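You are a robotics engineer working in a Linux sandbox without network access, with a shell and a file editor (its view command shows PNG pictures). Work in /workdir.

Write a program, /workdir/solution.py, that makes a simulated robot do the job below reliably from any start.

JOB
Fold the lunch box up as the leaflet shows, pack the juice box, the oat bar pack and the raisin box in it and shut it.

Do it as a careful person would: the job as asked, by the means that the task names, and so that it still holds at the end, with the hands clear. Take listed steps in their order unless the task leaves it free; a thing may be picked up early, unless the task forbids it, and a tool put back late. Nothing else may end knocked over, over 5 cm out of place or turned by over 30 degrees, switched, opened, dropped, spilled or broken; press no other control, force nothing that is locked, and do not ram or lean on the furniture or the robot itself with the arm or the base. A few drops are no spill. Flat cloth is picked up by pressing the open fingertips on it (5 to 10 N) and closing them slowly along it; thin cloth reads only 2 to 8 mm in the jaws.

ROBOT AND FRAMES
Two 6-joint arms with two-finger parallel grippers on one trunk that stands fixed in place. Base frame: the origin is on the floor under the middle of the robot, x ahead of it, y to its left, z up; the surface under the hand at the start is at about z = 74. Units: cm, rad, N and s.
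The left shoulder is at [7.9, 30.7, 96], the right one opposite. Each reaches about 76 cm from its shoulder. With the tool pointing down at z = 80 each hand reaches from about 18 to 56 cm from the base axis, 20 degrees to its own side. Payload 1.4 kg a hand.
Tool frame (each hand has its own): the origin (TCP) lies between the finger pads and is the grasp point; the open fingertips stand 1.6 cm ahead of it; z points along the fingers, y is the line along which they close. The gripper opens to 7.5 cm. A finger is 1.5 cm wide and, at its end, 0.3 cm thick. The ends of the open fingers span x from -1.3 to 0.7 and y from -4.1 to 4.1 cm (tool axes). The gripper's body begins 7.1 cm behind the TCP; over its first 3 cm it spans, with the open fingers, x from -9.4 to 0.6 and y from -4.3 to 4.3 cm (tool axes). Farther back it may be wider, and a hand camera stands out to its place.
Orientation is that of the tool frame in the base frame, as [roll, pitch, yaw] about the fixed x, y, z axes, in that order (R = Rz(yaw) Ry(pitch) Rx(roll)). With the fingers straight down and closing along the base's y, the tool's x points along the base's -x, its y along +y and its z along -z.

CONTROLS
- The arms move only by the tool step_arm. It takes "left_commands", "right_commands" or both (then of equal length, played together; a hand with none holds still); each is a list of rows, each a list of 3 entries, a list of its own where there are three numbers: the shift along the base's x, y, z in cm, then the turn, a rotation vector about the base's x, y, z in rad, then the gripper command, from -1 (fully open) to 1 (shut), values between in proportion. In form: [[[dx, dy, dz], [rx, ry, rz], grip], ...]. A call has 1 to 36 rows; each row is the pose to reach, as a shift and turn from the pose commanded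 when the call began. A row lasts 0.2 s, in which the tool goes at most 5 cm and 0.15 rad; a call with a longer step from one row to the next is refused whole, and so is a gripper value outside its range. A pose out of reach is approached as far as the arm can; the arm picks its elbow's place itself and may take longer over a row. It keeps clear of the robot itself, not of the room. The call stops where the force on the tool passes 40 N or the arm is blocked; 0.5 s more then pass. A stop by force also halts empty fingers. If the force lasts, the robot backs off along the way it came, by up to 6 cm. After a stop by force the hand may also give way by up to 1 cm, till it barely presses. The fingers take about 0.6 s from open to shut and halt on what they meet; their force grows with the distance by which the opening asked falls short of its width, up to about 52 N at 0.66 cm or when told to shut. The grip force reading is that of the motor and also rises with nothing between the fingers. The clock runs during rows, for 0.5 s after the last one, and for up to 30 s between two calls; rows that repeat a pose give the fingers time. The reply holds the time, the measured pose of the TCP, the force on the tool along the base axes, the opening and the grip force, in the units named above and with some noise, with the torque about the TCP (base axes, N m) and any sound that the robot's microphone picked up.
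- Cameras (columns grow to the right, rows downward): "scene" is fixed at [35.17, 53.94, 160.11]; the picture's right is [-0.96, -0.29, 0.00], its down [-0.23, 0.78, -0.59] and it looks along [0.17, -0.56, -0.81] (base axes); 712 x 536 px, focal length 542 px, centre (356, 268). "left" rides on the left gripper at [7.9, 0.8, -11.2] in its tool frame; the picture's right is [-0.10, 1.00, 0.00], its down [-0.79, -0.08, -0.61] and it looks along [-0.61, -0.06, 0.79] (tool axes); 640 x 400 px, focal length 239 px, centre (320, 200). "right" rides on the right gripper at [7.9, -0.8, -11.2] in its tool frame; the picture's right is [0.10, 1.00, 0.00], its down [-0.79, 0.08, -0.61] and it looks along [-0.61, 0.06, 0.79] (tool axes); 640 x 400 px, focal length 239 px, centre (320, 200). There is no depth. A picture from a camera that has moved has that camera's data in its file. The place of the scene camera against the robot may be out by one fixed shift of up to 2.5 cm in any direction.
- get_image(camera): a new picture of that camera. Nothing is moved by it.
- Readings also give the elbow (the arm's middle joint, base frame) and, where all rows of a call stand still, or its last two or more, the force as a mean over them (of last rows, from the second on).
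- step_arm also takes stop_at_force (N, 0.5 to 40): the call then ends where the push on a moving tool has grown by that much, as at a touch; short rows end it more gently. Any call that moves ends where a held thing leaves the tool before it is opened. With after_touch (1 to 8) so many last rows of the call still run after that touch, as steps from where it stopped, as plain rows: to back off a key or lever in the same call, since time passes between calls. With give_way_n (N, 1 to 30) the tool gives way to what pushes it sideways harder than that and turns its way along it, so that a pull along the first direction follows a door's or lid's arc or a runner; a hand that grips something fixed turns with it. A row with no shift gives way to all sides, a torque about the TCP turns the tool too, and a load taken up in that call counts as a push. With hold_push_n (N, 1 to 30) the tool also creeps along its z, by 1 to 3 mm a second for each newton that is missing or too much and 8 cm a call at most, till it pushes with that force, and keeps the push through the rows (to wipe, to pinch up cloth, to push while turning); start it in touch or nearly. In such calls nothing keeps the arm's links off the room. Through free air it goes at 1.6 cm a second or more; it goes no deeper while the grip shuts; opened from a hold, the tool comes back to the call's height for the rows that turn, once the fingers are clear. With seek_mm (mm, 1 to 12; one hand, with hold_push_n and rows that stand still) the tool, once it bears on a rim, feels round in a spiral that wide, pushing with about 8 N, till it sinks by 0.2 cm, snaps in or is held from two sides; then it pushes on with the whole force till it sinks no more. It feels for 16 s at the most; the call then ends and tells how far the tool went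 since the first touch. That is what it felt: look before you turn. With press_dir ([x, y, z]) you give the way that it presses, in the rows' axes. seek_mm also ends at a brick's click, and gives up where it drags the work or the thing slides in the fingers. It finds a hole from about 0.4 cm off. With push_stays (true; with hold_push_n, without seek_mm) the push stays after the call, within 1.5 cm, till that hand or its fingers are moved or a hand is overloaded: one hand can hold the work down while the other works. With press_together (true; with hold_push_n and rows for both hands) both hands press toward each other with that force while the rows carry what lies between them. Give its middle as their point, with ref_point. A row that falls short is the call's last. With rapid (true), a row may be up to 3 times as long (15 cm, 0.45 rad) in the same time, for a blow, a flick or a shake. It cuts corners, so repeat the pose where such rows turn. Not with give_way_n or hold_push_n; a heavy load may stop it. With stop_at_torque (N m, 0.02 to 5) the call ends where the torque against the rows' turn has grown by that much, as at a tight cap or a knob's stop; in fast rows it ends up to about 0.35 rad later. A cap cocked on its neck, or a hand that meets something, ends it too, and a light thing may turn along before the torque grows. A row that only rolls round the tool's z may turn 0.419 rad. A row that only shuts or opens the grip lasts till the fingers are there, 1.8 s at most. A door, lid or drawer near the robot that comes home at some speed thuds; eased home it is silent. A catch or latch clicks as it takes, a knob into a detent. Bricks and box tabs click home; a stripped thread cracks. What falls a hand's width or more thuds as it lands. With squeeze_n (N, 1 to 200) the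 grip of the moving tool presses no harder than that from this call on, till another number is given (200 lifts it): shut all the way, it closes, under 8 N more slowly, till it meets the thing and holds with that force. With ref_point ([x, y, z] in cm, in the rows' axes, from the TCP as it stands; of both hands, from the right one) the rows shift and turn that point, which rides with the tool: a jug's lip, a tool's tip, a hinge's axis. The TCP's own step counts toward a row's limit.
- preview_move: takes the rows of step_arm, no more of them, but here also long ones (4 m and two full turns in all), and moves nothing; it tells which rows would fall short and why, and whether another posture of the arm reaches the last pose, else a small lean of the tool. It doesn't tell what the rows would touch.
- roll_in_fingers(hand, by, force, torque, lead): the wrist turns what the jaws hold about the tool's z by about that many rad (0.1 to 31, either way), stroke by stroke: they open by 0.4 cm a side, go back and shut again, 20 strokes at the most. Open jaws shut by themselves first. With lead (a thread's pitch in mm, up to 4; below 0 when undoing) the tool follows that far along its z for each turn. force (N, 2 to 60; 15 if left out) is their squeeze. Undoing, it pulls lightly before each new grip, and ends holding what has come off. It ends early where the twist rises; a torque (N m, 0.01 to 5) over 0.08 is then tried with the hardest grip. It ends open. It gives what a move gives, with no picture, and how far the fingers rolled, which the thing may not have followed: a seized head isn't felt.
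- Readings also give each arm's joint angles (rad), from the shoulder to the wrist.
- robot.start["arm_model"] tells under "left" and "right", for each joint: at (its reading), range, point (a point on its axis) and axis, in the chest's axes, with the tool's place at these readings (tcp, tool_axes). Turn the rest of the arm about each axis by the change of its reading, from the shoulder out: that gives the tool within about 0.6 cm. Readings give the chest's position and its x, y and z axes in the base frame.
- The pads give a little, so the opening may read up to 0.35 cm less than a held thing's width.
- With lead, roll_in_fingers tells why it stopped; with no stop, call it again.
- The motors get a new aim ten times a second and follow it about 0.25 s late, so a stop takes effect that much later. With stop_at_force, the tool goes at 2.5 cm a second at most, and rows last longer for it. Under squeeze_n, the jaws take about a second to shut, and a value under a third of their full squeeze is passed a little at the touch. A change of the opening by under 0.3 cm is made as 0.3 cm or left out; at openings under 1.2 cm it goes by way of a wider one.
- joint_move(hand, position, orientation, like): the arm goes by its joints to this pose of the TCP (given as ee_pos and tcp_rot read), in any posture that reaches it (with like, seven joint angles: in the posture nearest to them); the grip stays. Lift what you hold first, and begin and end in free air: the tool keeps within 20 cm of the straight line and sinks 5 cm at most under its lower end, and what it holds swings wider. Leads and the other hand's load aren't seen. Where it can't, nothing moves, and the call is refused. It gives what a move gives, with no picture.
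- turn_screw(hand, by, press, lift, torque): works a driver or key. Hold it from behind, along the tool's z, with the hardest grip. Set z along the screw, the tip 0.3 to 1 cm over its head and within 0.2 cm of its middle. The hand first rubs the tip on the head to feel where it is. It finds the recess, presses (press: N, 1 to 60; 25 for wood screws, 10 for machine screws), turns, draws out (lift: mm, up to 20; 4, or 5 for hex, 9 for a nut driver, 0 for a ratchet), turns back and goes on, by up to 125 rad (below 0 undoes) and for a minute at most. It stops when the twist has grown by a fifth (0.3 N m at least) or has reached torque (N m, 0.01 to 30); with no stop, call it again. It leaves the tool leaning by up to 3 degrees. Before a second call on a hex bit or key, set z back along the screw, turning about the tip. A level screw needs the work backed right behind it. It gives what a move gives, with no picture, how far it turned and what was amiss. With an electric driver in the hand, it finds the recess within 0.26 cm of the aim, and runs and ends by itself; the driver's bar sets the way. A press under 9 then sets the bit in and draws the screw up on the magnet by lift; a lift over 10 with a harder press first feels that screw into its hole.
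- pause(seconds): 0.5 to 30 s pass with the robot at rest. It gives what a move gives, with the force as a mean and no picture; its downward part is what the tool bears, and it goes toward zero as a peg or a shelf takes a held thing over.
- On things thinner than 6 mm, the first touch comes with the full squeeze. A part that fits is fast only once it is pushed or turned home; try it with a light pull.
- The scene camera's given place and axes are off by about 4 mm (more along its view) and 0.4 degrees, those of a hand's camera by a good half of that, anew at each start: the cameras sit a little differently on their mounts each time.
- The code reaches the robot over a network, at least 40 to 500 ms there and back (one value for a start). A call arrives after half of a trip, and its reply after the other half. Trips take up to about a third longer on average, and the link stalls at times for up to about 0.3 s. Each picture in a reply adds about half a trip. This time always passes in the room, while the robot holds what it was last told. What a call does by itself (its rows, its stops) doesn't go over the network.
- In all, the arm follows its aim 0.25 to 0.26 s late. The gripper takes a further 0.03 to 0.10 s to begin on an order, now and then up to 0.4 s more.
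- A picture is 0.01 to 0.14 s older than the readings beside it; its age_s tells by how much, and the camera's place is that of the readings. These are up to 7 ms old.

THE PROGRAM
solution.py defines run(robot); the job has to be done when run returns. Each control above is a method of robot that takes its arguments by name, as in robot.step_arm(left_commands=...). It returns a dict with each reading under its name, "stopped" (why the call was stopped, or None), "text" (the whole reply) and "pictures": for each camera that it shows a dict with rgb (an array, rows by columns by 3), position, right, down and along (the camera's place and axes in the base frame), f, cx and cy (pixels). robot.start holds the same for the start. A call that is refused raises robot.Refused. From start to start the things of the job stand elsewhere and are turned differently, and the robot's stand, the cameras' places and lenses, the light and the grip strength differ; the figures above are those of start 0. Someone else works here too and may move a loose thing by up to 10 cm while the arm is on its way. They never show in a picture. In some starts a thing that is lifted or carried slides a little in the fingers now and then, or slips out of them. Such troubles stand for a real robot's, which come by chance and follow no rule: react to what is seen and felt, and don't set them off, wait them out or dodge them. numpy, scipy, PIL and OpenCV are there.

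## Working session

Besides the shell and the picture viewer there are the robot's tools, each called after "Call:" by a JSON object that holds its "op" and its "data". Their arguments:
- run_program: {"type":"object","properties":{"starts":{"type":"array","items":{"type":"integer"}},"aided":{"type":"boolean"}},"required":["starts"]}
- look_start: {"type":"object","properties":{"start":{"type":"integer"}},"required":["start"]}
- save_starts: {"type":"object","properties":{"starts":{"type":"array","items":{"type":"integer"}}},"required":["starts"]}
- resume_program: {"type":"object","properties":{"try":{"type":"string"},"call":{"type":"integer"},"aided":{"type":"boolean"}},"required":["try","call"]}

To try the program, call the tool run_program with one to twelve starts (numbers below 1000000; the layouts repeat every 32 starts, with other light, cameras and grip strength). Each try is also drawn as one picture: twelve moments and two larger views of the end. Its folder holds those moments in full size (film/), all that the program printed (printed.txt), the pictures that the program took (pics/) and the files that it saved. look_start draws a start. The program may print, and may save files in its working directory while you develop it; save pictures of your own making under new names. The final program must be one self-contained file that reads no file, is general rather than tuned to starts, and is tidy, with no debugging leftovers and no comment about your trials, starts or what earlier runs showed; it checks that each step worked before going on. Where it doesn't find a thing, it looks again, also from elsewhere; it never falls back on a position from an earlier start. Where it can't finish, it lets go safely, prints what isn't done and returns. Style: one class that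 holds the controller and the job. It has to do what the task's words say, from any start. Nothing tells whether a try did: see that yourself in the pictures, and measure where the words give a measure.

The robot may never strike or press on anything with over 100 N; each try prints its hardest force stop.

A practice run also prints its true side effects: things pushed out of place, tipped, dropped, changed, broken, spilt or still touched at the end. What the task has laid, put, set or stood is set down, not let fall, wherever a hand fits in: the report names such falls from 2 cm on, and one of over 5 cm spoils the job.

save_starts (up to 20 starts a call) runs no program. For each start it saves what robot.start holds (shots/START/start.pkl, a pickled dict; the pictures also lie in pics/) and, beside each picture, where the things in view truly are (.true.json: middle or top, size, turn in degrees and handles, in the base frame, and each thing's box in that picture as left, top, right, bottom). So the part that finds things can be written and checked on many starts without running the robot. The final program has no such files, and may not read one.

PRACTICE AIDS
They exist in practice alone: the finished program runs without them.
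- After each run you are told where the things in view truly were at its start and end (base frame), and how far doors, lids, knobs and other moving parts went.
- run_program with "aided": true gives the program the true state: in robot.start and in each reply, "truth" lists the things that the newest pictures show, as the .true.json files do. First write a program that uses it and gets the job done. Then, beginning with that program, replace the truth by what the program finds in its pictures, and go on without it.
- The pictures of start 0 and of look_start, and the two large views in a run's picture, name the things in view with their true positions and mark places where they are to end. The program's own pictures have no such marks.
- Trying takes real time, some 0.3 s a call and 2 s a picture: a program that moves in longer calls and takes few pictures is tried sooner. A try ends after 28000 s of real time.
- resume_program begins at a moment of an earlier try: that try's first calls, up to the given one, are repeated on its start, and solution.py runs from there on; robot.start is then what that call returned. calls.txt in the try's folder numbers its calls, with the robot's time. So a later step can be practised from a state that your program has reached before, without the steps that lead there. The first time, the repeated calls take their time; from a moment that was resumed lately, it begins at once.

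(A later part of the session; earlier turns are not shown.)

```bash
cd /workdir; cat src/d_job.py; cat src/f_pack.py; cat src/z_dev.py
```

```text
    # ------------------------------------------------------------ getting ready

    @staticmethod
    def parked(hand):
        return Aim(np.array([26.0, 42.0 * SIGN[hand], TABLE + 20]), tool_axes(0), OPEN)

    def park(self, *hands):
        self.move({hand: self.route(hand, self.parked(hand), 12) for hand in hands})

    def lookout(self, hand, spot, height=13, facing=0):
        """An aim from which a hand's camera sees the table round `spot` (x, y)."""
        reach = np.append(spot[:2], TABLE + height) - shoulder(hand)
        outward, distance = bearing(reach), np.hypot(*reach[:2])
        tip = shoulder(hand) + reach + heading(outward) * (np.clip(distance - 3, 24, 52) - distance)
        return self.within_reach(hand, Aim(tip, tool_axes(outward + facing, outward, 12), OPEN))

    def find_box(self):
        """Search the whole table for the box: with the fixed camera, then from several places with the hands'."""
        self.park(*HANDS)
        for camera, spot in [("scene", None)] + [(hand, (42, y)) for y in (15, 0, 30) for hand in HANDS]:
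            if spot:
                self.travel(camera, self.lookout(camera, spot, 22), 22, rest=3)
            view = self.picture(camera)
            grid = np.arange(24, 66, 2), np.arange(-16, 46, 2), np.arange(-180, 180, 4)
            self.expect(BOX, search_box(self.corrected(camera, view, self.state), self.angles, *grid)[0], (3, 3, 5))
            found = self.measure(camera, view)
            if spot:
                self.park(camera)
            if found:
                return
        raise Failed("the lunch box was not found")

    def calibrate(self, hand):
        """Look at the flat blank from several postures of an arm; returns the pictures."""
        views, seen = [], 0
        for shift, height, facing in ((0, 17, 0), (4, 11, 65), (-4, 12, -65), (-8, 8, 0)):
            self.move({hand: [self.lookout(hand, self.at(0, 4) + (0, shift, 0), height, facing)]}, rest=3)
            views.append(self.picture(hand))
            seen += bool(self.measure(hand, views[-1]))
        self.find_fingertips(hand, views)
        if seen < 3:
            raise Failed(f"the {hand} hand's camera did not make out the blank")
        return views

    def survey(self):
        """Find the blank, calibrate both arms on it, and chart the table and the packs."""
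        self.find_box()
        for hand in HANDS:
            for view in self.calibrate(hand):
                self.chart(hand, view)
            self.move({hand: [self.lookout(hand, (42, 28 * SIGN[hand]), 20)]}, rest=3)
            self.chart(hand, self.picture(hand))
            self.park(hand)
        view = self.picture("scene")
        self.measure("scene", view)
        self.chart("scene", view)
        self.draw_bounds()

    def chart(self, camera, view):
        """Note the bare table and the packs that a picture shows."""
        view = self.corrected(camera, view, self.state)
        self.bare |= bare_table(view)
        for pack in PACKS:
            sighting = fit_pack(view, pack)
            if sighting and sighting.miss < self.packs.get(pack, Sighting(None, 3)).miss:
                self.packs[pack] = sighting

    def draw_bounds(self):
        """From the chart, find the table's near edge, its right end, and for each y the x at which the leaflet begins."""
        self.edge = MAP_X[np.argmax(self.bare.sum(1) > 12)] - 0.5
        self.right_end = MAP_Y[np.argmax(self.bare[MAP_X < 60].sum(0) > 8)]
        things = [block(pack, place, 6) for pack, (place, _) in self.packs.items()] + [np.array([self.at(*spot) for spot in folded_samples(self.angles)[0]])]
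        free = self.bare.astype(np.uint8)
        for points in things:
            cv2.fillConvexPoly(free, cv2.convexHull(np.int32(np.rint(points[:, 1::-1] - (MAP_Y[0], MAP_X[0])))), 1)
        taken = grow(~grow(free, 5), 5) & (MAP[..., 0] > 46) | (MAP[..., 0] == MAP_X[-1])
        self.foot = median_filter(MAP_X[taken.argmax(0)], 7)

    def room_behind(self, points):
        """How far these points may go along x before one of them meets the leaflet."""
        return (np.interp(points[:, 1], MAP_Y, self.foot) - points[:, 0]).min()


    # ------------------------------------------------------------ the packs

    def sight(self, pack):
        """Look for a pack with the right hand's camera; a clear view of it is kept as its place."""
        sighting = fit_pack(self.corrected("right", self.picture("right"), self.state), pack)
        if sighting and sighting.miss < CLEAR_VIEW:
            self.packs[pack] = sighting
        return sighting

    def locate(self, pack):
        """Get a close, clear view of a pack: where it was last seen, or else from one lookout after another."""
        spots = [self.packs[pack].place] if pack in self.packs else []
        spots += [(44, -22), (28, -20), (60, -8), (40, 2), (42, -42), (64, -28), (42, 20)]
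        for _ in range(12):
            spot = spots.pop(0)
            self.travel("right", self.lookout("right", spot), 14, rest=3)
            sighting = self.sight(pack)
            away = sighting and np.linalg.norm(sighting.place[:2] - spot[:2])
            if sighting and sighting.miss < CLEAR_VIEW and away < 8:
                return sighting.place
            if sighting and away > 3:
                spots.insert(0, sighting.place)
            if not spots:
                break
        raise Failed(f"the {pack.name} was not found")

    @staticmethod
    def pack_aim(pack, place, lean, opening=0.0, height=0.0):
        """An aim with the fingers either side of a pack, leaning along it."""
        tip = np.append(place[:2], TABLE + max(0.5, pack.size[2] - 1.9) + height)
        return Aim(tip, tool_axes(place[2], place[2], lean), opening)

    def plan_grip(self, pack, place, leans):
        """The pack's place, turned the way that the hand faces, and the lean; None if it can't be gripped like that."""
        outward = bearing(np.append(place[:2], 0) - shoulder("right"))
        ways = sorted((place[2], place[2] + 180), key=lambda way: abs(wrap(way - outward - 20)))
        for lean, way in product(leans, ways):
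            aim = self.pack_aim(pack, (*place[:2], way), lean, OPEN)
            if all(self.can_reach("right", raised(aim, height)) for height in (0, 8)) and gap_to_card(self.balls("right", aim), self.angles) > 0.3:
                return np.append(place[:2], way), lean
        return None

    def pick(self, pack, leans):
        """Grip a pack, looking at it again from just above; returns the hand's lean."""
        for _ in range(4):
            plan = self.plan_grip(pack, self.packs[pack].place, leans)
            if not plan:
                raise Failed(f"the {pack.name} can't be gripped where it lies")
            self.travel("right", self.pack_aim(pack, *plan, OPEN, 7), 10, rest=3)
            sighting = self.sight(pack)
            if not sighting or sighting.miss > CLEAR_VIEW:
                raise Failed(f"the {pack.name} is not where it was")
            place, lean = plan[0] + (*(sighting.place - plan[0])[:2], wrap(sighting.place[2] - plan[0][2], 180)), plan[1]
            if np.linalg.norm((place - plan[0]) / (1, 1, 5)) < 2.5:
                break
        aim = partial(self.pack_aim, pack, place, lean)
        self.move({"right": [aim(OPEN, 4), aim(OPEN)]}, speed=1.5, rest=1)
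        self.move({"right": [aim(0)]}, rest=5, squeeze_n=PACK_SQUEEZE)
        self.st('right', 'gripped')
        self.check_held(pack)
        self.carrying = True
        return lean

    def check_held(self, pack):
        if not pack.size[2] - 0.6 < self.reading["right_gripper_width"] < pack.size[1] + 0.5:
            raise Failed(f"the {pack.name} is not in the jaws")

    def leave_pack(self, pack, gap):
        """Open the jaws by `gap` and draw the hand up."""
        self.check_held(pack)
        self.st('right', 'leaving')
        self.carrying = False
        aim = self.aim["right"]._replace(opening=min(OPEN, self.reading["right_gripper_width"] + gap))
        self.move({"right": [aim]}, rest=3, squeeze_n=200)
        self.move({"right": [raised(aim, 9), raised(aim, 10)._replace(opening=OPEN)]}, speed=1.5, rest=2)

    def draw_pack(self, pack, place):
        """With the fingertips on top of a pack that is too far off to grip, draw it nearer."""
        top = np.append(place[:2], TABLE + pack.size[2])
        outward = bearing(top - shoulder("right"))
        way = heading(min(outward, 40) + 10) * np.clip(np.linalg.norm((top - shoulder("right"))[:2]) - 46, 6, 16)
        path = [self.within_reach("right", Aim(top - part * way, tool_axes(outward + 90, outward, 15))) for part in np.linspace(0, 1, 7)]
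        self.press({"right": path[0]}, -SLIDE_PRESS * UP)
        self.drag({"right": path})
        self.st('right', 'drawn')
        self.let_go(["right"], 10)
        self.packs[pack] = Sighting(place - way, CLEAR_VIEW)

    def free_spot(self, pack, lean):
        """A place for a pack on the table's right, clear of the other things and of the folding."""
        others = [block(other, place, 8) for other, (place, _) in self.packs.items() if other != pack]
        others.append([self.at(*spot) for spot in folded_samples(self.angles)[0]])
        others = np.vstack(others)[:, :2]
        for y, x in product(np.arange(PACKS_ROW, self.right_end + 6, -3), np.arange(max(self.edge + 5, 30), 58)):
            place = np.array([x, y, 90])
            reachable = all(self.can_reach("right", self.pack_aim(pack, place, tilt, 0, height)) for tilt, height in ((lean, 0), (lean, 5), (20, 0), (20, 8)))
            if reachable and cdist(block(pack, place, 8)[:, :2], others).min() > 3.5:
                return place
        raise Failed(f"there is no room to put the {pack.name} aside")

    def put_aside(self, pack):
        """Bring a pack to where it is out of the way of the folding and easy to grip."""
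        for _ in range(6):
            place = self.locate(pack)
            if block(pack, place)[:, 1].max() < PACKS_ROW + 8 and self.plan_grip(pack, place, PACKING_LEANS):
                return
            if not self.plan_grip(pack, place, ANY_LEAN):
                self.draw_pack(pack, place)
                continue
            lean = self.pick(pack, ANY_LEAN)
            aim = partial(self.pack_aim, pack, self.free_spot(pack, lean), lean, 0.0)
            self.move({"right": [raised(self.aim["right"], 4.2), aim(4.2)]}, speed=2.5)
            self.move({"right": [aim(0.05)]}, speed=1, rest=2)
            self.packs[pack] = Sighting(np.append(aim().tip[:2], 90), CLEAR_VIEW)
            self.leave_pack(pack, 2)
        raise Failed(f"the {pack.name} could not be put aside")

    def in_tray(self, place):
        return (np.abs(self.in_box_frame(np.append(place[:2], TABLE))[:2]) < (7, 4.5)).all()

    def stow(self, pack):
        """Lower a pack into the tray, slide it to its place there and leave it."""
        place = self.locate(pack)
        if self.in_tray(place):
            return
        if not self.plan_grip(pack, place, PACKING_LEANS):
            self.put_aside(pack)
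        lean = self.pick(pack, PACKING_LEANS)

        def aim(spot, height):
            yaw = self.state[BOX[2]]
            level = self.pack_aim(pack, np.append(self.at(*spot)[:2], yaw + 90), lean, 0, height + 0.035 * abs(pack.roll))
            return level._replace(axes=leaning(yaw, pack.roll) @ level.axes)

        self.move({"right": [raised(self.aim["right"], 8), aim(pack.lowered, 8)]}, speed=2.5, rest=3)
        self.look("right")
        self.check_held(pack)
        self.move({"right": [aim(pack.lowered, 7.5), aim(pack.lowered, 0.6), aim(pack.left, 0.5), aim(pack.left, 0.15)]}, speed=1, rest=2)
        self.packs[pack] = Sighting(np.append(self.aim["right"].tip[:2], 90), CLEAR_VIEW)
        self.leave_pack(pack, 0.8)
        sighting = self.sight(pack)
        if not sighting or not self.in_tray(sighting.place):
            raise Failed(f"the {pack.name} is not in the box")

import pickle, os, time
np.set_printoptions(precision=1, suppress=True, linewidth=220)
TRUE_NAMES = {SIDE[-1]:'left side',SIDE[1]:'right side',EAR[-1,-1]:'left front ear',EAR[-1,1]:'left back ear',EAR[1,-1]:'right front ear',EAR[1,1]:'right back ear',FRONT:'front wall',RIM:'wall top',INNER:'inner wall',BACK:'back wall',LID:'lid',WING[-1]:'left lid wing',WING[1]:'right lid wing',FLAP:'lid flap'}
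SHORT = {SIDE[-1]:'S-',SIDE[1]:'S+',EAR[-1,-1]:'Ef-',EAR[-1,1]:'Eb-',EAR[1,-1]:'Ef+',EAR[1,1]:'Eb+',FRONT:'F',RIM:'R',INNER:'I',BACK:'B',LID:'L',WING[-1]:'W-',WING[1]:'W+',FLAP:'Fl'}
class Spy:
    def __init__(s, robot):
        s.robot=robot; s.start=robot.start; s.Refused=robot.Refused; s.n=0; s.T={}; s.fresh={}; s.note(robot.start); s.t=0
    def note(s, r):
        if r.get('truth'):
            s.fresh={t['name'].replace('lunch box ',''):t for t in r['truth']}; s.T.update(s.fresh)
        s.t=r.get('time',getattr(s,'t',0))
        extra={k:v for k,v in r.items() if not(k.startswith(('left_','right_','chest','left joints','right joints')) or k in('text','time','pictures','truth','arm_model')) and v and not k.startswith('stopped in')}
        if extra: print('   !', s.n, str(extra).replace('hand out of reach, approached as far as the arm can','')[:130])
        return r
    def __getattr__(s, name):
        def call(**kw):
            s.n+=1; return s.note(getattr(s.robot,name)(**kw))
        return call
class Dev(LunchBoxJob):
    use_truth=False; quiet=False; shown={}
    def __init__(s, robot, resume=None):
        spy=Spy(robot); s.log=[]
        if resume:
            d=pickle.load(open(resume,'rb')); spy.n=d.pop('n'); spy.T=d.pop('T'); s.gains={c:np.float32([.96,1,1.04]) for c in('scene',*HANDS)}; s.__dict__.update(d); s.reading=robot.start; s.robot=spy; s.packs={PACKS[i]:Sighting(*g) for i,g in d.get('packs',{}).items()}; s.aim={h:Aim(*a[:4],*([a[4] if np.ndim(a[4]) else a[4]*ACROSS] if len(a)>4 else [])) for h,a in s.aim.items()}
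        else: super().__init__(spy)
    def mark(s, name):
        d={k:v for k,v in s.__dict__.items() if k not in('robot','log')}; d['n']=s.robot.n; d['T']=s.robot.T; d['aim']={h:tuple(a) for h,a in s.aim.items()}; d['packs']={PACKS.index(p):tuple(g) for p,g in s.packs.items()}
        pickle.dump(d,open(f'ck_{name}.pkl','wb')); print('==',name,'call',s.robot.n,'t',s.robot.t)
    def true_angles(s): return {i:s.robot.fresh[n]['now'] for i,n in TRUE_NAMES.items() if n in s.robot.fresh}
    def measure(s, camera, view):
        ta=s.true_angles(); rec=dict(n=s.robot.n,camera=camera,view=view,state=s.state.copy(),cov=s.cov.copy(),truth=dict(s.robot.fresh),cit=s.camera_in_tool); s.log.append(rec)
        if s.use_truth:
            for i,a in ta.items(): s.expect(CREASES[i],a,.7)
        fit_box.debug=None; before=s.state[BOX].copy()
        f=super().measure(camera, view); rec['after']=s.state.copy(); rec['dbg']=fit_box.debug
        b=s.robot.fresh.get('lunch box')
        if not s.quiet or not f:
            dbg=fit_box.debug
            print(' look',s.robot.n,camera[0],'%d/%d'%(dbg[1].sum(),dbg[2].sum()) if dbg else '', 'box' if f else 'BAD',s.state[BOX].round(1),b and '(%s %s %s t%s)'%(*b['centre'][:2],b['yaw'],b['tilt']),
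              ' '.join('%s%.0f'%(SHORT[i]+'=',s.angles[i])+('(%.0f)'%ta[i] if i in ta and abs(ta[i]-s.angles[i])>1.5 else '') for i in SHORT if abs(s.angles[i]-rec['state'][CREASES[i]])>1.5 or abs(ta.get(i,s.angles[i])-s.angles[i])>3))
        return f
    def sight(s, pack):
        g=super().sight(pack); t=s.robot.fresh.get(pack.name)
        print(' sight',s.robot.n,pack.name[0],g and '%s miss %.2f'%(g.place,g.miss),t and '(%s %s %s yaw %s t%s)'%(*t['centre'],t['yaw'],t['tilt'])); return g
    def peek(s, tag='', camera='scene'):
        s.robot.get_image(camera=camera); b=s.robot.fresh.get('lunch box')
        print(' peek',s.robot.n,tag,b and '(%s %s %s t%s)'%(*b['centre'][:2],b['yaw'],b['tilt']),' '.join('%s=%.0f'%(SHORT[i],a) for i,a in s.true_angles().items() if abs(a-s.shown.get(i,0))>1.5)); s.shown=s.true_angles()
    def st(s, h, tag=''):
        tip,ax=s.where(h,s.aim[h].offset); print('  ',tag,h[0],'aim',s.in_box_frame(s.aim[h].tip),'err',tip-s.aim[h].tip,'F',s.reading[h+'_wrist_force'],'w',s.reading[h+'_gripper_width'])
    def save(s):
        for r in s.log: r['view']=r['view']._replace(rgb=cv2.imencode('.png',np.clip(r['view'].rgb,0,255).astype(np.uint8))[1]) if r['view'].rgb.ndim==3 else r['view']
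        pickle.dump([dict(r,view=tuple(r['view'])) for r in s.log],open('log.pkl','wb'))
```

```bash
cd /workdir; cat src/e_fold.py
```

```text
    # ------------------------------------------------------------ holding and sliding the card

    def press(self, aims, push, height=9):
        """Put each hand's shut fingers on its aim and push; less hard, if the arm counts as blocked."""
        self.move({hand: self.route(hand, raised(aim, 1.5), height) for hand, aim in aims.items()})
        self.move({hand: [aim] for hand, aim in aims.items()}, speed=1)
        for share in (1, 0.8, 0.6):
            with suppress(Failed):
                return self.move({hand: [aim._replace(push=share * push)] for hand, aim in aims.items()}, speed=2)
        raise Failed("the card could not be pressed down")

    def room_for(self, hand, aim, other, folds):
        """How far a hand stays from the spheres `other`, the table, and the card at each of the angles `folds`."""
        balls = self.balls(hand, aim)
        from_tip = np.linalg.norm(balls[:, :3] - self.in_box_frame(aim.tip), axis=1)
        swaying = balls + np.outer(0.08 * from_tip, (0, 0, 0, 1))
        over_table = (swaying[:, 2] - swaying[:, 3])[from_tip > 3].min()
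        return min(gap_between(balls, other), min(gap_to_card(swaying, angles) for angles in folds) + 2, over_table + 2.5)

    def best_hold(self, hand, spots, work, folds):
        """The aim on one of `spots` that keeps clearest of the other hand at the aims `work`, and its room."""
        other, aims = np.vstack([self.balls(OTHER[hand], aim) for aim in work + [self.parked(OTHER[hand])]]), []
        for spot, facing, towards, lean in product(spots, range(-90, 91, 30), (-30, 0, 30, 60), (12, 24, 34, 44)):
            tip = self.at(*spot, 0.2)
            outward = bearing(tip - shoulder(hand))
            aims.append(Aim(tip, tool_axes(outward - SIGN[hand] * facing, outward - SIGN[hand] * towards, lean)))
        rooms = [(aim, self.room_for(hand, aim, other, folds)) for aim in aims if self.can_reach(hand, aim)]
        return max(rooms, key=lambda pair: min(pair[1], 4) - pair[0].axes[2, 2], default=(None, 0))

    def hold_down(self, hand, best, room, force, brace=(0, 0)):
        """Press the card to the table for the other hand's work, braced along `brace` against its push."""
        print('   pin', best and (self.in_box_frame(best.tip), round(room, 2), round(bearing(-best.axes[:, 0])), round(bearing(best.axes[:, 2])), round(np.degrees(np.arccos(-best.axes[2, 2])))))
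        if room < 1.8:
            raise Failed("there is no room to hold the card down")
        self.park(OTHER[hand])
        self.press({hand: best}, self.at(*brace, -force) - self.at(0, 0))
        self.st(hand)

    def release(self, hand):
        self.park(OTHER[hand])
        self.let_go([hand])
        self.park(hand)

    def let_go(self, hands, height=9):
        aims = {hand: self.aim[hand]._replace(push=NO_PUSH) for hand in hands}
        self.move({hand: [aim, raised(aim, TABLE + height - aim.tip[2])] for hand, aim in aims.items()}, speed=2)

    def sliding_track(self, hand, tips):
        """Aims for a fingertip along `tips`, as far as the hand can follow them."""
        tracks = []
        for facing in (0, -45, -90):
            tracks.append([])
            for tip in tips:
                aims = (Aim(tip, tool_axes(facing * SIGN[hand], bearing(tip - shoulder(hand)), lean)) for lean in (15, 10, 5, 0, 20, 25, 30, 35))
                aim = next((aim for aim in aims if self.can_reach(hand, aim)), None)
                if aim is None or tip[0] < self.edge + 2.5 or np.linalg.norm((tip - shoulder(hand))[:2]) < 24:
                    break
                tracks[-1].append(aim)
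        return max(tracks, key=len)

    def slide(self, shift, spin):
        """With a fingertip on each of two far-apart panels, shift and turn the blank as far as the hands can."""
        middle, parts, tracks = self.at(0, MIDDLE), np.linspace(0, 1, 13), {hand: [] for hand in HANDS}
        for panel, axes in zip(PANELS, panel_frames(self.angles)[0]):
            spot = self.at(*panel.outline.mean(0), 0.2)
            tips = [middle + part * shift + turn(2, np.radians(part * spin)) @ (spot - middle) for part in parts]
            for hand in HANDS if np.ptp(panel.outline, axis=0).min() > 3 and axes[2, 2] > 0.99 else ():
                tracks[hand].append([(aim, spheres(hand, aim)) for aim in self.sliding_track(hand, tips)])

        def merit(pair):
            fits = [np.linalg.norm(a.tip - b.tip) > 22 and a.tip[1] > b.tip[1] + 8 and gap_between(p, q) > 2.5 for (a, p), (b, q) in zip(*pair)]
            steps = (fits + [False]).index(False)
            return steps, steps and np.linalg.norm(pair[0][0][0].tip - pair[1][0][0].tip)

        pair = max(((a, b) for a in tracks["left"] for b in tracks["right"]), key=merit)
        steps = merit(pair)[0]
        if steps < 2:
            return False
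        paths = {hand: [aim for aim, _ in track[:steps]] for hand, track in zip(HANDS, pair)}
        self.press({hand: path[0] for hand, path in paths.items()}, -SLIDE_PRESS * UP)
        before = np.array([self.where(hand)[0] for hand in HANDS])
        self.drag(paths)
        after = np.array([self.where(hand)[0] for hand in HANDS])
        self.let_go(HANDS, 12)
        turned = wrap(bearing(after[0] - after[1]) - bearing(before[0] - before[1]))
        self.state[BOX[:2]] = (after.mean(0) + turn(2, np.radians(turned)) @ (self.at(0, 0) - before.mean(0)))[:2]
        self.state[BOX[2]] = wrap(self.state[BOX[2]] + turned)
        self.loosen(1.5, 3 + 0.1 * abs(turned))
        return True

    def drag(self, paths):
        """Draw pressing fingertips along their paths, and pull harder where they trail at the end."""
        pulls = {}
        for hand, path in paths.items():
            ways = np.diff([aim.tip for aim in path], axis=0)
            pulls[hand] = [aim._replace(push=SLIDE_PRESS * (0.45 * way / (np.linalg.norm(way) + 0.03) - UP)) for aim, way in zip(path[1:], ways)]
        self.move(pulls, speed=1.5, rest=1)

    # ------------------------------------------------------------ folding

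    @staticmethod
    def swing(panel, along, radius, angle, drop=0.0):
        """The spot (box frame) `angle` degrees round a hinge that lies on the table."""
        _, hinge, outward, _ = PANELS[panel]
        c, s = np.cos(np.radians(angle)), np.sin(np.radians(angle))
        return (*(hinge + along * np.abs(outward[::-1]) + radius * c * outward), radius * s - drop)

    def edge_aim(self, hand, panel, along, posture, radius, angle=0, inward=0.0, down=0.0):
        """An aim for the open hand's outer finger, with its pad on a panel's edge."""
        outward = np.append(PANELS[panel].outward, 0)
        push = -inward * (np.cos(np.radians(angle)) * outward + np.sin(np.radians(angle)) * UP) - down * UP
        lean = np.interp(angle, (38, 60), (0, posture[2]))
        box, opening = turn(2, np.radians(self.state[BOX[2]])), OPEN - lean / 5.5
        axes = leaning(bearing(-outward), UNDERCUT) @ tool_axes(*posture[:2], lean)
        offset = np.sign(axes[:, 1] @ outward) * opening / 2 * ACROSS
        return self.within_reach(hand, Aim(self.at(*self.swing(panel, along, radius, angle, 0.1)), box @ axes, opening, box @ push, offset))

    def stroke(self, hand, aim, length, force, arc, speed):
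        """Press the pad on a panel's edge and raise it along `arc`; tell whether the edge stayed on the pad."""
        self.move({hand: [raised(aim(length + 1), 1)]})
        self.move({hand: [aim(length + 1, 0, 0, 1.5), aim(length - 0.3, 0, 0, 1.5), aim(length - 0.3, 0, force, 1.5)]}, speed=0.6)
        self.move({hand: [aim(length - 0.3, *step) for step in [(0, force, 0)] + arc]}, speed=speed)
        slip = np.linalg.norm((self.where(hand, self.aim[hand].offset)[0] - self.aim[hand].tip)[:2])
        print('   stroke', force, round(slip,1)); self.st(hand); self.peek('', hand)
        self.move({hand: [aim(length - 0.3, arc[-1][0]), raised(aim(length + 1.5, 20), 1)]}, speed=1.5)
        return slip < 1.5

    def catch_edge(self, hand, panel, along, length, posture):
        """Lift a flat panel by the friction of a finger pad on its edge; the gap that this leaves gives a second stroke its hold."""
        aim = partial(self.edge_aim, hand, panel, along, posture)
        self.travel(hand, raised(aim(length + 1), 5), rest=2)
        self.look(hand)
        for force in (7.5, 8.5, 7, 9.5, 8):
            self.stroke(hand, aim, length, force, [(angle, force, 0) for angle in (12, 24, 36)], 0.25)
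            self.stroke(hand, aim, length, force, [(angle, force - max(0, angle - 30) / 8, -min(angle / 10, 2)) for angle in (12, 24, 36, 48, 60)], 0.4)
            self.move({hand: [raised(aim(length + 1), 6)]}, rest=2)
            self.expect(CREASES[panel], 25, 12)
            self.loosen(0.4, 1)
            if self.look(hand) and self.angles[panel] > 15:
                return
        raise Failed("a panel's edge could not be lifted")

    def carry_aim(self, hand, panel, along, posture, radius, angle, drop=0.0, force=0.0):
        """An aim for the shut fingers, with their side against a panel."""
        outward, a = np.append(PANELS[panel].outward, 0), np.radians(angle)
        spot = self.swing(panel, along, radius, angle, drop) + 0.35 * max(0, np.sin(a + np.pi / 4)) * outward
        return self.pose(hand, spot, *posture, push=force * (np.cos(a) * UP - np.sin(a) * outward))

    def folded(self, panel, *angles):
        return [np.where(np.arange(len(PANELS)) == panel, angle, self.angles) for angle in angles]

    def fold_up(self, panel, length, catch_at, carry_at, posture, spots, angle, wait):
        """Raise a flat panel with the left hand while the right holds the card down at one of `spots`."""
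        work = [self.edge_aim("left", panel, catch_at, posture, length, a) for a in (0, 36, 60)]
        work += [raised(work[0], 6)] + [self.carry_aim("left", panel, carry_at, posture, length - 1.7, a) for a in (30, 60, 100, angle)]
        self.hold_down("right", *self.best_hold("right", spots, work, self.folded(panel, 90, angle - 8)), 18, 3 * PANELS[panel].outward)
        if self.angles[panel] < 8:
            self.catch_edge("left", panel, catch_at, length, posture)
        self.crease("left", panel, carry_at, length, angle, posture, wait)
        self.release("right")

    def crease(self, hand, panel, along, length, angle, posture, wait):
        """Carry a panel that stands off the table `angle` degrees round its hinge and let it spring back."""
        aim, start = partial(self.carry_aim, hand, panel, along, posture), self.angles[panel]

        def carrying(angle):
            return aim(length - 0.7, angle, 1.1, 1.5) if angle < 80 else aim(length - 1.7, angle, 0, 2.2)

        outside = aim(length + 1, start, 1.3)
        self.move({hand: [raised(outside, 5)._replace(opening=self.aim[hand].opening), raised(outside, 5), outside]})
        arc = [carrying(a) for a in np.linspace(start, angle, int((angle - start) / 10))]
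        self.move({hand: arc + [aim(length - 1.7, angle, 0, 5 if panel in SIDE.values() else 2.2)]}, speed=0.7)
        self.wait(wait)
        self.st(hand); self.peek('held', hand)
        rest = 0.53 * angle
        back = [aim(length - 1.7, a) for a in np.linspace(angle, rest - 12, 5)]
        clear = aim(length + 1, rest - 25)
        self.move({hand: back + [clear, raised(clear, 5)]}, speed=1.5, rest=2)
        self.expect(CREASES[panel], rest, 8)
        self.loosen(0.3, 1)
        self.look(hand)

    def ear_aim(self, s, t, way, angle, opening=0.0):
        """An aim with the fingers astride the top of an ear that stands at `angle`; `way` says which way round."""
        turns, shifts = panel_frames(self.folded(EAR[s, t], angle)[0])
        axes = turn(2, np.radians(self.state[BOX[2]])) @ turns[EAR[s, t]]
        x, z = axes @ (0, way * t, 0), axes @ (-s, 0, 0)
        spot = turns[EAR[s, t]] @ (s * 12.7, t * (10.6 + 0.4 * way), 0) + shifts[EAR[s, t]]
        return Aim(self.at(*spot), np.c_[x, np.cross(z, x), z], opening)

    def plan_ear(self, s, t):
        """The hand and the way round for twisting an ear that leave the most room to hold the card down."""
        plans = []
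        for hand, way in product(HANDS, (-1, 1)):
            work = [self.ear_aim(s, t, way, angle, 2) for angle in (max(8, self.angles[EAR[s, t]]), 50, 100, 155)]
            if all(self.can_reach(hand, aim) for aim in work):
                spots = list(product((-5, 0, 5), (10, 18) if hand == "right" else (-10, -17) if self.angles[FRONT] < 45 else ()))
                plans.append((self.best_hold(OTHER[hand], spots, work + [raised(work[0], 5)], [self.angles]), hand, way))
        print('   plans', [(round(p[0][1], 1), *p[1:]) for p in plans])
        return max(plans, key=lambda plan: plan[0][1], default=((None, 0), None, None))

    def fold_ear(self, s, t):
        hold, hand, way = self.plan_ear(s, t)
        self.hold_down(OTHER[hand], *hold, 14)
        self.twist_ear(hand, s, t, way)
        self.release(OTHER[hand])

    def twist_ear(self, hand, s, t, way):
        """Grip an ear and twist it so far round its hinge that it springs back to a right angle."""
        ear, aim, farthest = EAR[s, t], partial(self.ear_aim, s, t, way), 162 + 4 * t
        start = max(8, self.angles[ear])
        self.travel(hand, raised(aim(start, 4.5), 5), rest=2)
        self.look(hand)
        astride = aim(start, 4.5)._replace(tip=aim(self.angles[ear]).tip)
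        self.move({hand: [raised(astride, 3), astride, aim(start)]}, speed=1.5, rest=2)
        self.st(hand); self.peek('gripped', hand)
        self.move({hand: [aim(angle) for angle in np.linspace(start, farthest, 12)]}, speed=1, rest=10)
        self.st(hand); self.peek('held', hand)
        self.move({hand: [aim(angle) for angle in np.linspace(farthest, 90, 6)] + [aim(90, 2.5), raised(aim(90, 2.5), 6)]}, speed=1.5, rest=2)
        self.expect(CREASES[ear], 90, 6)
        self.cov[CREASES[SIDE[s]], CREASES[SIDE[s]]] += 2**2
        self.loosen(0.2, 1)
        self.look(hand)

    def wall_aim(self, v, w, opening=0.0, inward=0.0, up=0.0):
        """An aim for the right hand's leading finger behind the inner wall."""
        return self.pose("right", (-6, v, w), 0, 90, 45, opening, np.array([0, inward, up]))._replace(offset=opening / 2 * ACROSS)

    def front_angles(self, front, roll):
        angles = self.angles.copy()
        angles[[FRONT, RIM, INNER]] = front, roll / 4, 3 * roll / 4
        return angles

    def roll_aim(self, front, roll, outer, force):
        """An aim for the right hand with one finger on the inner wall and the other at `outer` (v, w)."""
        turns, shifts = panel_frames(self.front_angles(front, roll))
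        inner = turns[INNER] @ (-6, -17.6, -0.1) + shifts[INNER]
        span = inner[1:] - outer
        aim = self.pose("right", inner, 0, 90, np.degrees(np.arctan2(span[1], span[0])), np.linalg.norm(span), force * turns[INNER][:, 2])
        return aim._replace(offset=aim.opening / 2 * ACROSS)

    def insist(self, hand, aims, most):
        """Go through `aims`, pushing harder, with up to `most` N, wherever the tip trails."""
        extra = NO_PUSH
        for aim in aims:
            for _ in range(4):
                push = aim.push + extra
                push = push * min(1, most / np.linalg.norm(push))
                self.move({hand: [aim._replace(push=push)]}, speed=0.8)
                miss = aim.tip - self.where(hand, aim.offset)[0]
                extra = push - aim.push + 1.2 * miss
                if np.linalg.norm(miss) < 0.5 or np.linalg.norm(aim.push + extra) > most + 1:
                    break
            self.st(hand, self.aim[hand].push); self.peek('', hand)

    def fold_front(self):
        """Raise the front wall, roll the inner wall over the ears and press its tabs home."""
        work = [self.edge_aim("right", FRONT, 0, (0, 0, 0), 12.8), self.wall_aim(-6.5, 7.8, 6)] + [self.roll_aim(*step) for step in ROLL[:3]]
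        sweep = [self.front_angles(90, roll) for roll in (30, 60, 90)]
        self.hold_down("left", *self.best_hold("left", list(product((-3, -1, 1), (1.5, 2.5))), work, sweep), 20, (0, -3))
        self.catch_front()
        self.mark('caught')
        self.raise_front()
        self.insist("right", [self.roll_aim(*step) for step in ROLL[:3]], 8)
        self.let_go(["left"], 14)
        self.park("left")
        self.insist("right", [self.roll_aim(*step) for step in ROLL[3:]], 8)
        self.mark('rolled')
        self.seat_tabs()

    def catch_front(self):
        aim = partial(self.edge_aim, "right", INNER, 0, (0, 0, 0))
        self.travel("right", raised(aim(7.1), 5), rest=2)
        self.look("right")
        for force in (11, 12, 10, 11.5, 9):
            self.stroke("right", aim, 6.13, force, [(angle, force, 0) for angle in (17, 34, 52)], 0.25)
            self.stroke("right", aim, 6.13, force - 3, [(angle, force - 3 - max(0, angle - 30) / 12, -min(angle / 15, 1.5)) for angle in (15, 30, 45, 60, 75)], 0.4)
            self.move({"right": [raised(aim(7.8), 7)]}, speed=1.5, rest=2)
            self.expect(CREASES[[FRONT, RIM, INNER]], (2, 5, 18), (3, 3, 12))
            self.loosen(0.4, 1)
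            if self.look("right") and self.angles[[FRONT, RIM, INNER]] @ (2, 1, 1) > 12:
                return
        raise Failed("the front wall's edge could not be lifted")

    def raise_front(self):
        """Get a finger under the inner wall's edge and push it up till the front wall stands at the ears."""
        turns, shifts = panel_frames(self.angles)
        _, v, w = turns[INNER] @ (0, -19.52, 0) + shifts[INNER]
        outside, under = self.wall_aim(v - 1.5, max(0.1, w - 1.6)), self.wall_aim(v + 0.8, max(0.1, w - 1.6), 0, 0.7)
        self.move({"right": [raised(outside, 4), outside, under]}, speed=2)
        self.move({"right": [self.wall_aim(*step) for step in ((-15.5, 4.5, 0, 0.8, 1.2), (-13, 6.3, 3, 1.2, 1.2), (-10.5, 7.4, 6, 1.5, 0.7), (-6.5, 7.8, 6, 1.5, 0))]}, speed=0.8)
        self.st("right"); self.peek('up', "right")

    def seat_aim(self, tilt, force=0.0, opening=0.0):
        """An aim with the right hand astride the rolled wall, tilted so that its palm bears on the rim."""
        aim = self.pose("right", (-6, -6.5, 0.8), 0, 180, tilt, opening, -force * UP)
        palm = np.array([-8, 0, -8.0])
        return aim._replace(tip=aim.tip + aim.axes @ palm, offset=palm)

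    def seat_tabs(self):
        """Pinch the walls lightly, which brings the tabs over their slots, and press on the rim till they click."""
        self.sounds = ""
        self.move({"right": [self.seat_aim(4, 0, 1.2), self.seat_aim(4)]}, speed=1, rest=6, squeeze_n=3)
        self.st("right"); self.peek('pinch', "right")
        for force in (10, 16, 22, 26):
            self.move({"right": [self.seat_aim(22, self.aim["right"].push[2] * -1), self.seat_aim(22, force)]}, speed=1, rest=3)
            self.st("right"); self.peek(force, "right")
            if "click" in self.sounds:
                break
        self.move({"right": [self.seat_aim(22), self.seat_aim(22, 0, 3), raised(self.seat_aim(22, 0, 3), 10)]}, speed=1.5, rest=2, squeeze_n=200)
        self.expect(CREASES[[FRONT, RIM, INNER]], 90, 1)
        self.loosen(0.6, 1.5)
        self.look("right")

    def wall_grip(self, opening):
        """An aim with the right hand astride the finished front wall."""
        return self.pose("right", (-2, -6.47, 3.4), 0, 0, 0, opening)

    def take_wall(self):
        self.travel("right", raised(self.wall_grip(4), 6), rest=2)
        self.look("right")
        self.move({"right": [raised(self.wall_grip(4), 4), self.wall_grip(4), self.wall_grip(0)]}, speed=1.5, rest=5, squeeze_n=20)

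    def leave_wall(self):
        self.move({"right": [self.wall_grip(3), raised(self.wall_grip(3), 7)]}, speed=1.5, rest=2, squeeze_n=200)
        self.look("right")

    def draw_box(self, place):
        """With the front wall in the right hand's grip, draw the box to `place`."""
        self.state[BOX] = place
        self.move({"right": [self.wall_grip(0)]}, speed=1, rest=3)
        self.loosen(0.5, 2)

    def lid_angles(self, back, lid):
        angles = self.angles.copy()
        angles[[BACK, LID]] = back, lid
        return angles

    def lid_frame(self, back, lid):
        return panel_frames(self.lid_angles(back, lid))

    def wing_grip(self, back, opening):
        """An aim with the left hand astride the near wing, which pivots between the pads as the back wall rises."""
        turns, shifts = self.lid_frame(back, back / 6)
        return self.pose("left", turns[WING[-1]] @ (-11.2, 20.3, 0) + shifts[WING[-1]], -90, 0, 0, opening)

    def lid_aim(self, back, lid, radius, force=0.0, forward=0.0):
        turns, shifts = self.lid_frame(back, lid)
        spot = turns[LID] @ (-1, 12.91 + radius, -0.3) + shifts[LID]
        return self.pose("left", spot, 0, -90, np.interp(back + lid, (60, 150), (55, 20)), 0, force * turns[LID][:, 2] - forward * ACROSS)

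    def raise_back(self):
        self.take_wall()
        self.move({"right": [self.wall_grip(0)._replace(push=-4 * UP)]})
        self.travel("left", raised(self.wing_grip(0, 4), 6), rest=2)
        self.look("left")
        self.move({"left": [raised(self.wing_grip(0, 4), 4), self.wing_grip(0, 4), self.wing_grip(0, 0)]}, speed=1.5, rest=5, squeeze_n=10)
        self.move({"left": [self.wing_grip(angle, 0) for angle in (8, 16, 24, 32, 40, 45)]}, speed=1, rest=6)
        self.st("left"); self.peek('lifted', 'scene')
        self.move({"left": [self.wing_grip(30, 0), self.wing_grip(16, 0), self.wing_grip(16, 3), raised(self.wing_grip(16, 3), 8)]}, speed=1.5, rest=2, squeeze_n=200)
        self.expect(CREASES[[BACK, LID]], (16, -2), (6, 3))
        self.look("left")
        back, lid = self.angles[[BACK, LID]]
        outside = self.lid_aim(max(3, back - 6), lid, 15)
        self.move({"left": [raised(outside, 12), outside, self.lid_aim(max(3, back - 6), lid, 11.5)]}, speed=2)
        self.move({"left": [self.lid_aim(b, b / 6, np.interp(b, (45, 90), (11.5, 5)), 1.5) for b in (30, 45, 60, 75, 90)]}, speed=1)
        self.wait(15)
        self.st("left"); self.peek('back held')
        self.move({"left": [self.lid_aim(b, 10, 6) for b in (75, 60, 45, 33)] + [self.lid_aim(33, 5, 15), raised(self.lid_aim(33, 5, 16), 6)]}, speed=1.5)
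        self.expect(CREASES[[BACK, LID]], (45, 6), (6, 4))
        self.leave_wall()

    def brace_aim(self, v, w=4.5):
        return self.pose("right", (-2, v, w), 0, 90, 45)

    def flap_aim(self, lid, flap, force=0.0):
        """An aim for the right fingertips on the outside of the flap, with the back wall upright."""
        angles = self.lid_angles(90, lid)
        angles[FLAP] = flap
        turns, shifts = panel_frames(angles)
        return self.pose("right", turns[FLAP] @ (-1, 29, -0.25) + shifts[FLAP], 0, 90, 45, 0, force * turns[FLAP][:, 2])

    def shut_lid(self):
        back, lid, flap = self.angles[[BACK, LID, FLAP]]
        self.travel("right", self.brace_aim(-9), 12)
        self.move({"right": [self.brace_aim(-7.1)]}, speed=1.5)
        self.move({"left": [raised(self.lid_aim(back - 12, lid, 17), 5), self.lid_aim(back - 12, lid, 16), self.lid_aim(back - 10, lid, 9)]}, speed=2)
        self.move({"left": [self.lid_aim(*step, 1.5) for step in ((60, 10, 8), (75, 15, 7), (90, 20, 6), (90, 35, 6), (90, 48, 6))]}, speed=1)
        self.peek('half', 'right'); self.mark('half')
        self.move({"right": [self.brace_aim(-12, 5), self.brace_aim(-12, 15), self.flap_aim(48, flap - 25)]}, speed=2)
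        for lid, angle in ((48, flap), (48, 85), (50, 100), (54, 112), (64, 112), (75, 108)):
            self.move({"left": [self.lid_aim(90, lid, 6, 1.5)], "right": [self.flap_aim(lid, angle, 2)]}, speed=0.7)
            self.st('left'); self.st('right'); self.peek((lid, angle), 'right'); print(gap_between(*(self.balls(h, self.aim[h]) for h in HANDS)))
        self.move({"right": [self.flap_aim(75, 60), self.brace_aim(-9), self.brace_aim(-7.2)]}, speed=1.5)
        self.peek('in', 'right')
        self.move({"left": [self.lid_aim(90, 80, 8, 2), self.lid_aim(90, 90, 10, 3), self.lid_aim(90, 90, 10, 7)]}, speed=0.7)
        self.wait(15)
        self.peek('pressed', 'right')
        self.let_go(["left"], 14)
        self.peek('free', 'right')
```

```bash
cd /workdir; ls dev; cat dev/off.py; cat dev/f4.py
```

```text
arms.py
body.py
body2.py
cal.pkl
coll.py
e1.py
e2.py
e3.py
e4.py
e5.py
f1.py
f2.py
f3.py
f4.py
f5.py
f6.py
f7.py
f8.py
geo0.py
kin.py
leaflet.pkl
lib0.py
off.py
opt.py
opt2.py
packs.pkl
poses.pkl
scenes0.png
scenes1.png
scenes2.png
scenes3.png
showfit.py
span.py
stiff.py
t1.py
t10.py
t11.py
t12.py
t13.py
t14.py
t15.py
t16.py
t17.py
t18.py
t19.py
t2.py
t20.py
t3.py
t4.py
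t5.py
t6.py
t7.py
t8.py
top.py
v.png
vis.py
import pickle,json,glob,sys,time
src=''.join(open(f).read() for f in sorted(glob.glob('/workdir/src/[a-x]_*.py'))+['/workdir/src/z_dev.py'])
exec(compile(src,'sol','exec'))
POSES=pickle.load(open('/workdir/dev/poses.pkl','rb'))
def start(k): return pickle.load(open(f'/workdir/shots/{k}/start.pkl','rb'))
def truepose(k): p=POSES[k]; return np.array([p[0],p[1],np.degrees(p[2])])
class Fake:
    def __init__(s,k): s.start=start(k); s.Refused=Exception
def rundir(n): return sorted(glob.glob('/workdir/runs/%03d_*'%n))
def load_log(d):
    L=pickle.load(open(d+'/log.pkl','rb'))
    for r in L: v=r['view']; r['view']=View(cv2.imdecode(v[0],1),*v[1:])
    return L
def run(robot):
    j=Dev(robot,'/workdir/runs/087_start22/ck_rest.pkl'); j.use_truth=False; j.edge=19; j.right_end=-50; h='right'
    try:
        j.park('left')
        for p in PACKS: j.stow(p); j.mark(p.name[0])
        j.peek('packed','right')
        j.shut_lid()
        j.park('right'); j.peek('later'); print(j.true_angles())
    except Failed as e: print('FAILED',e)
    j.save()
```

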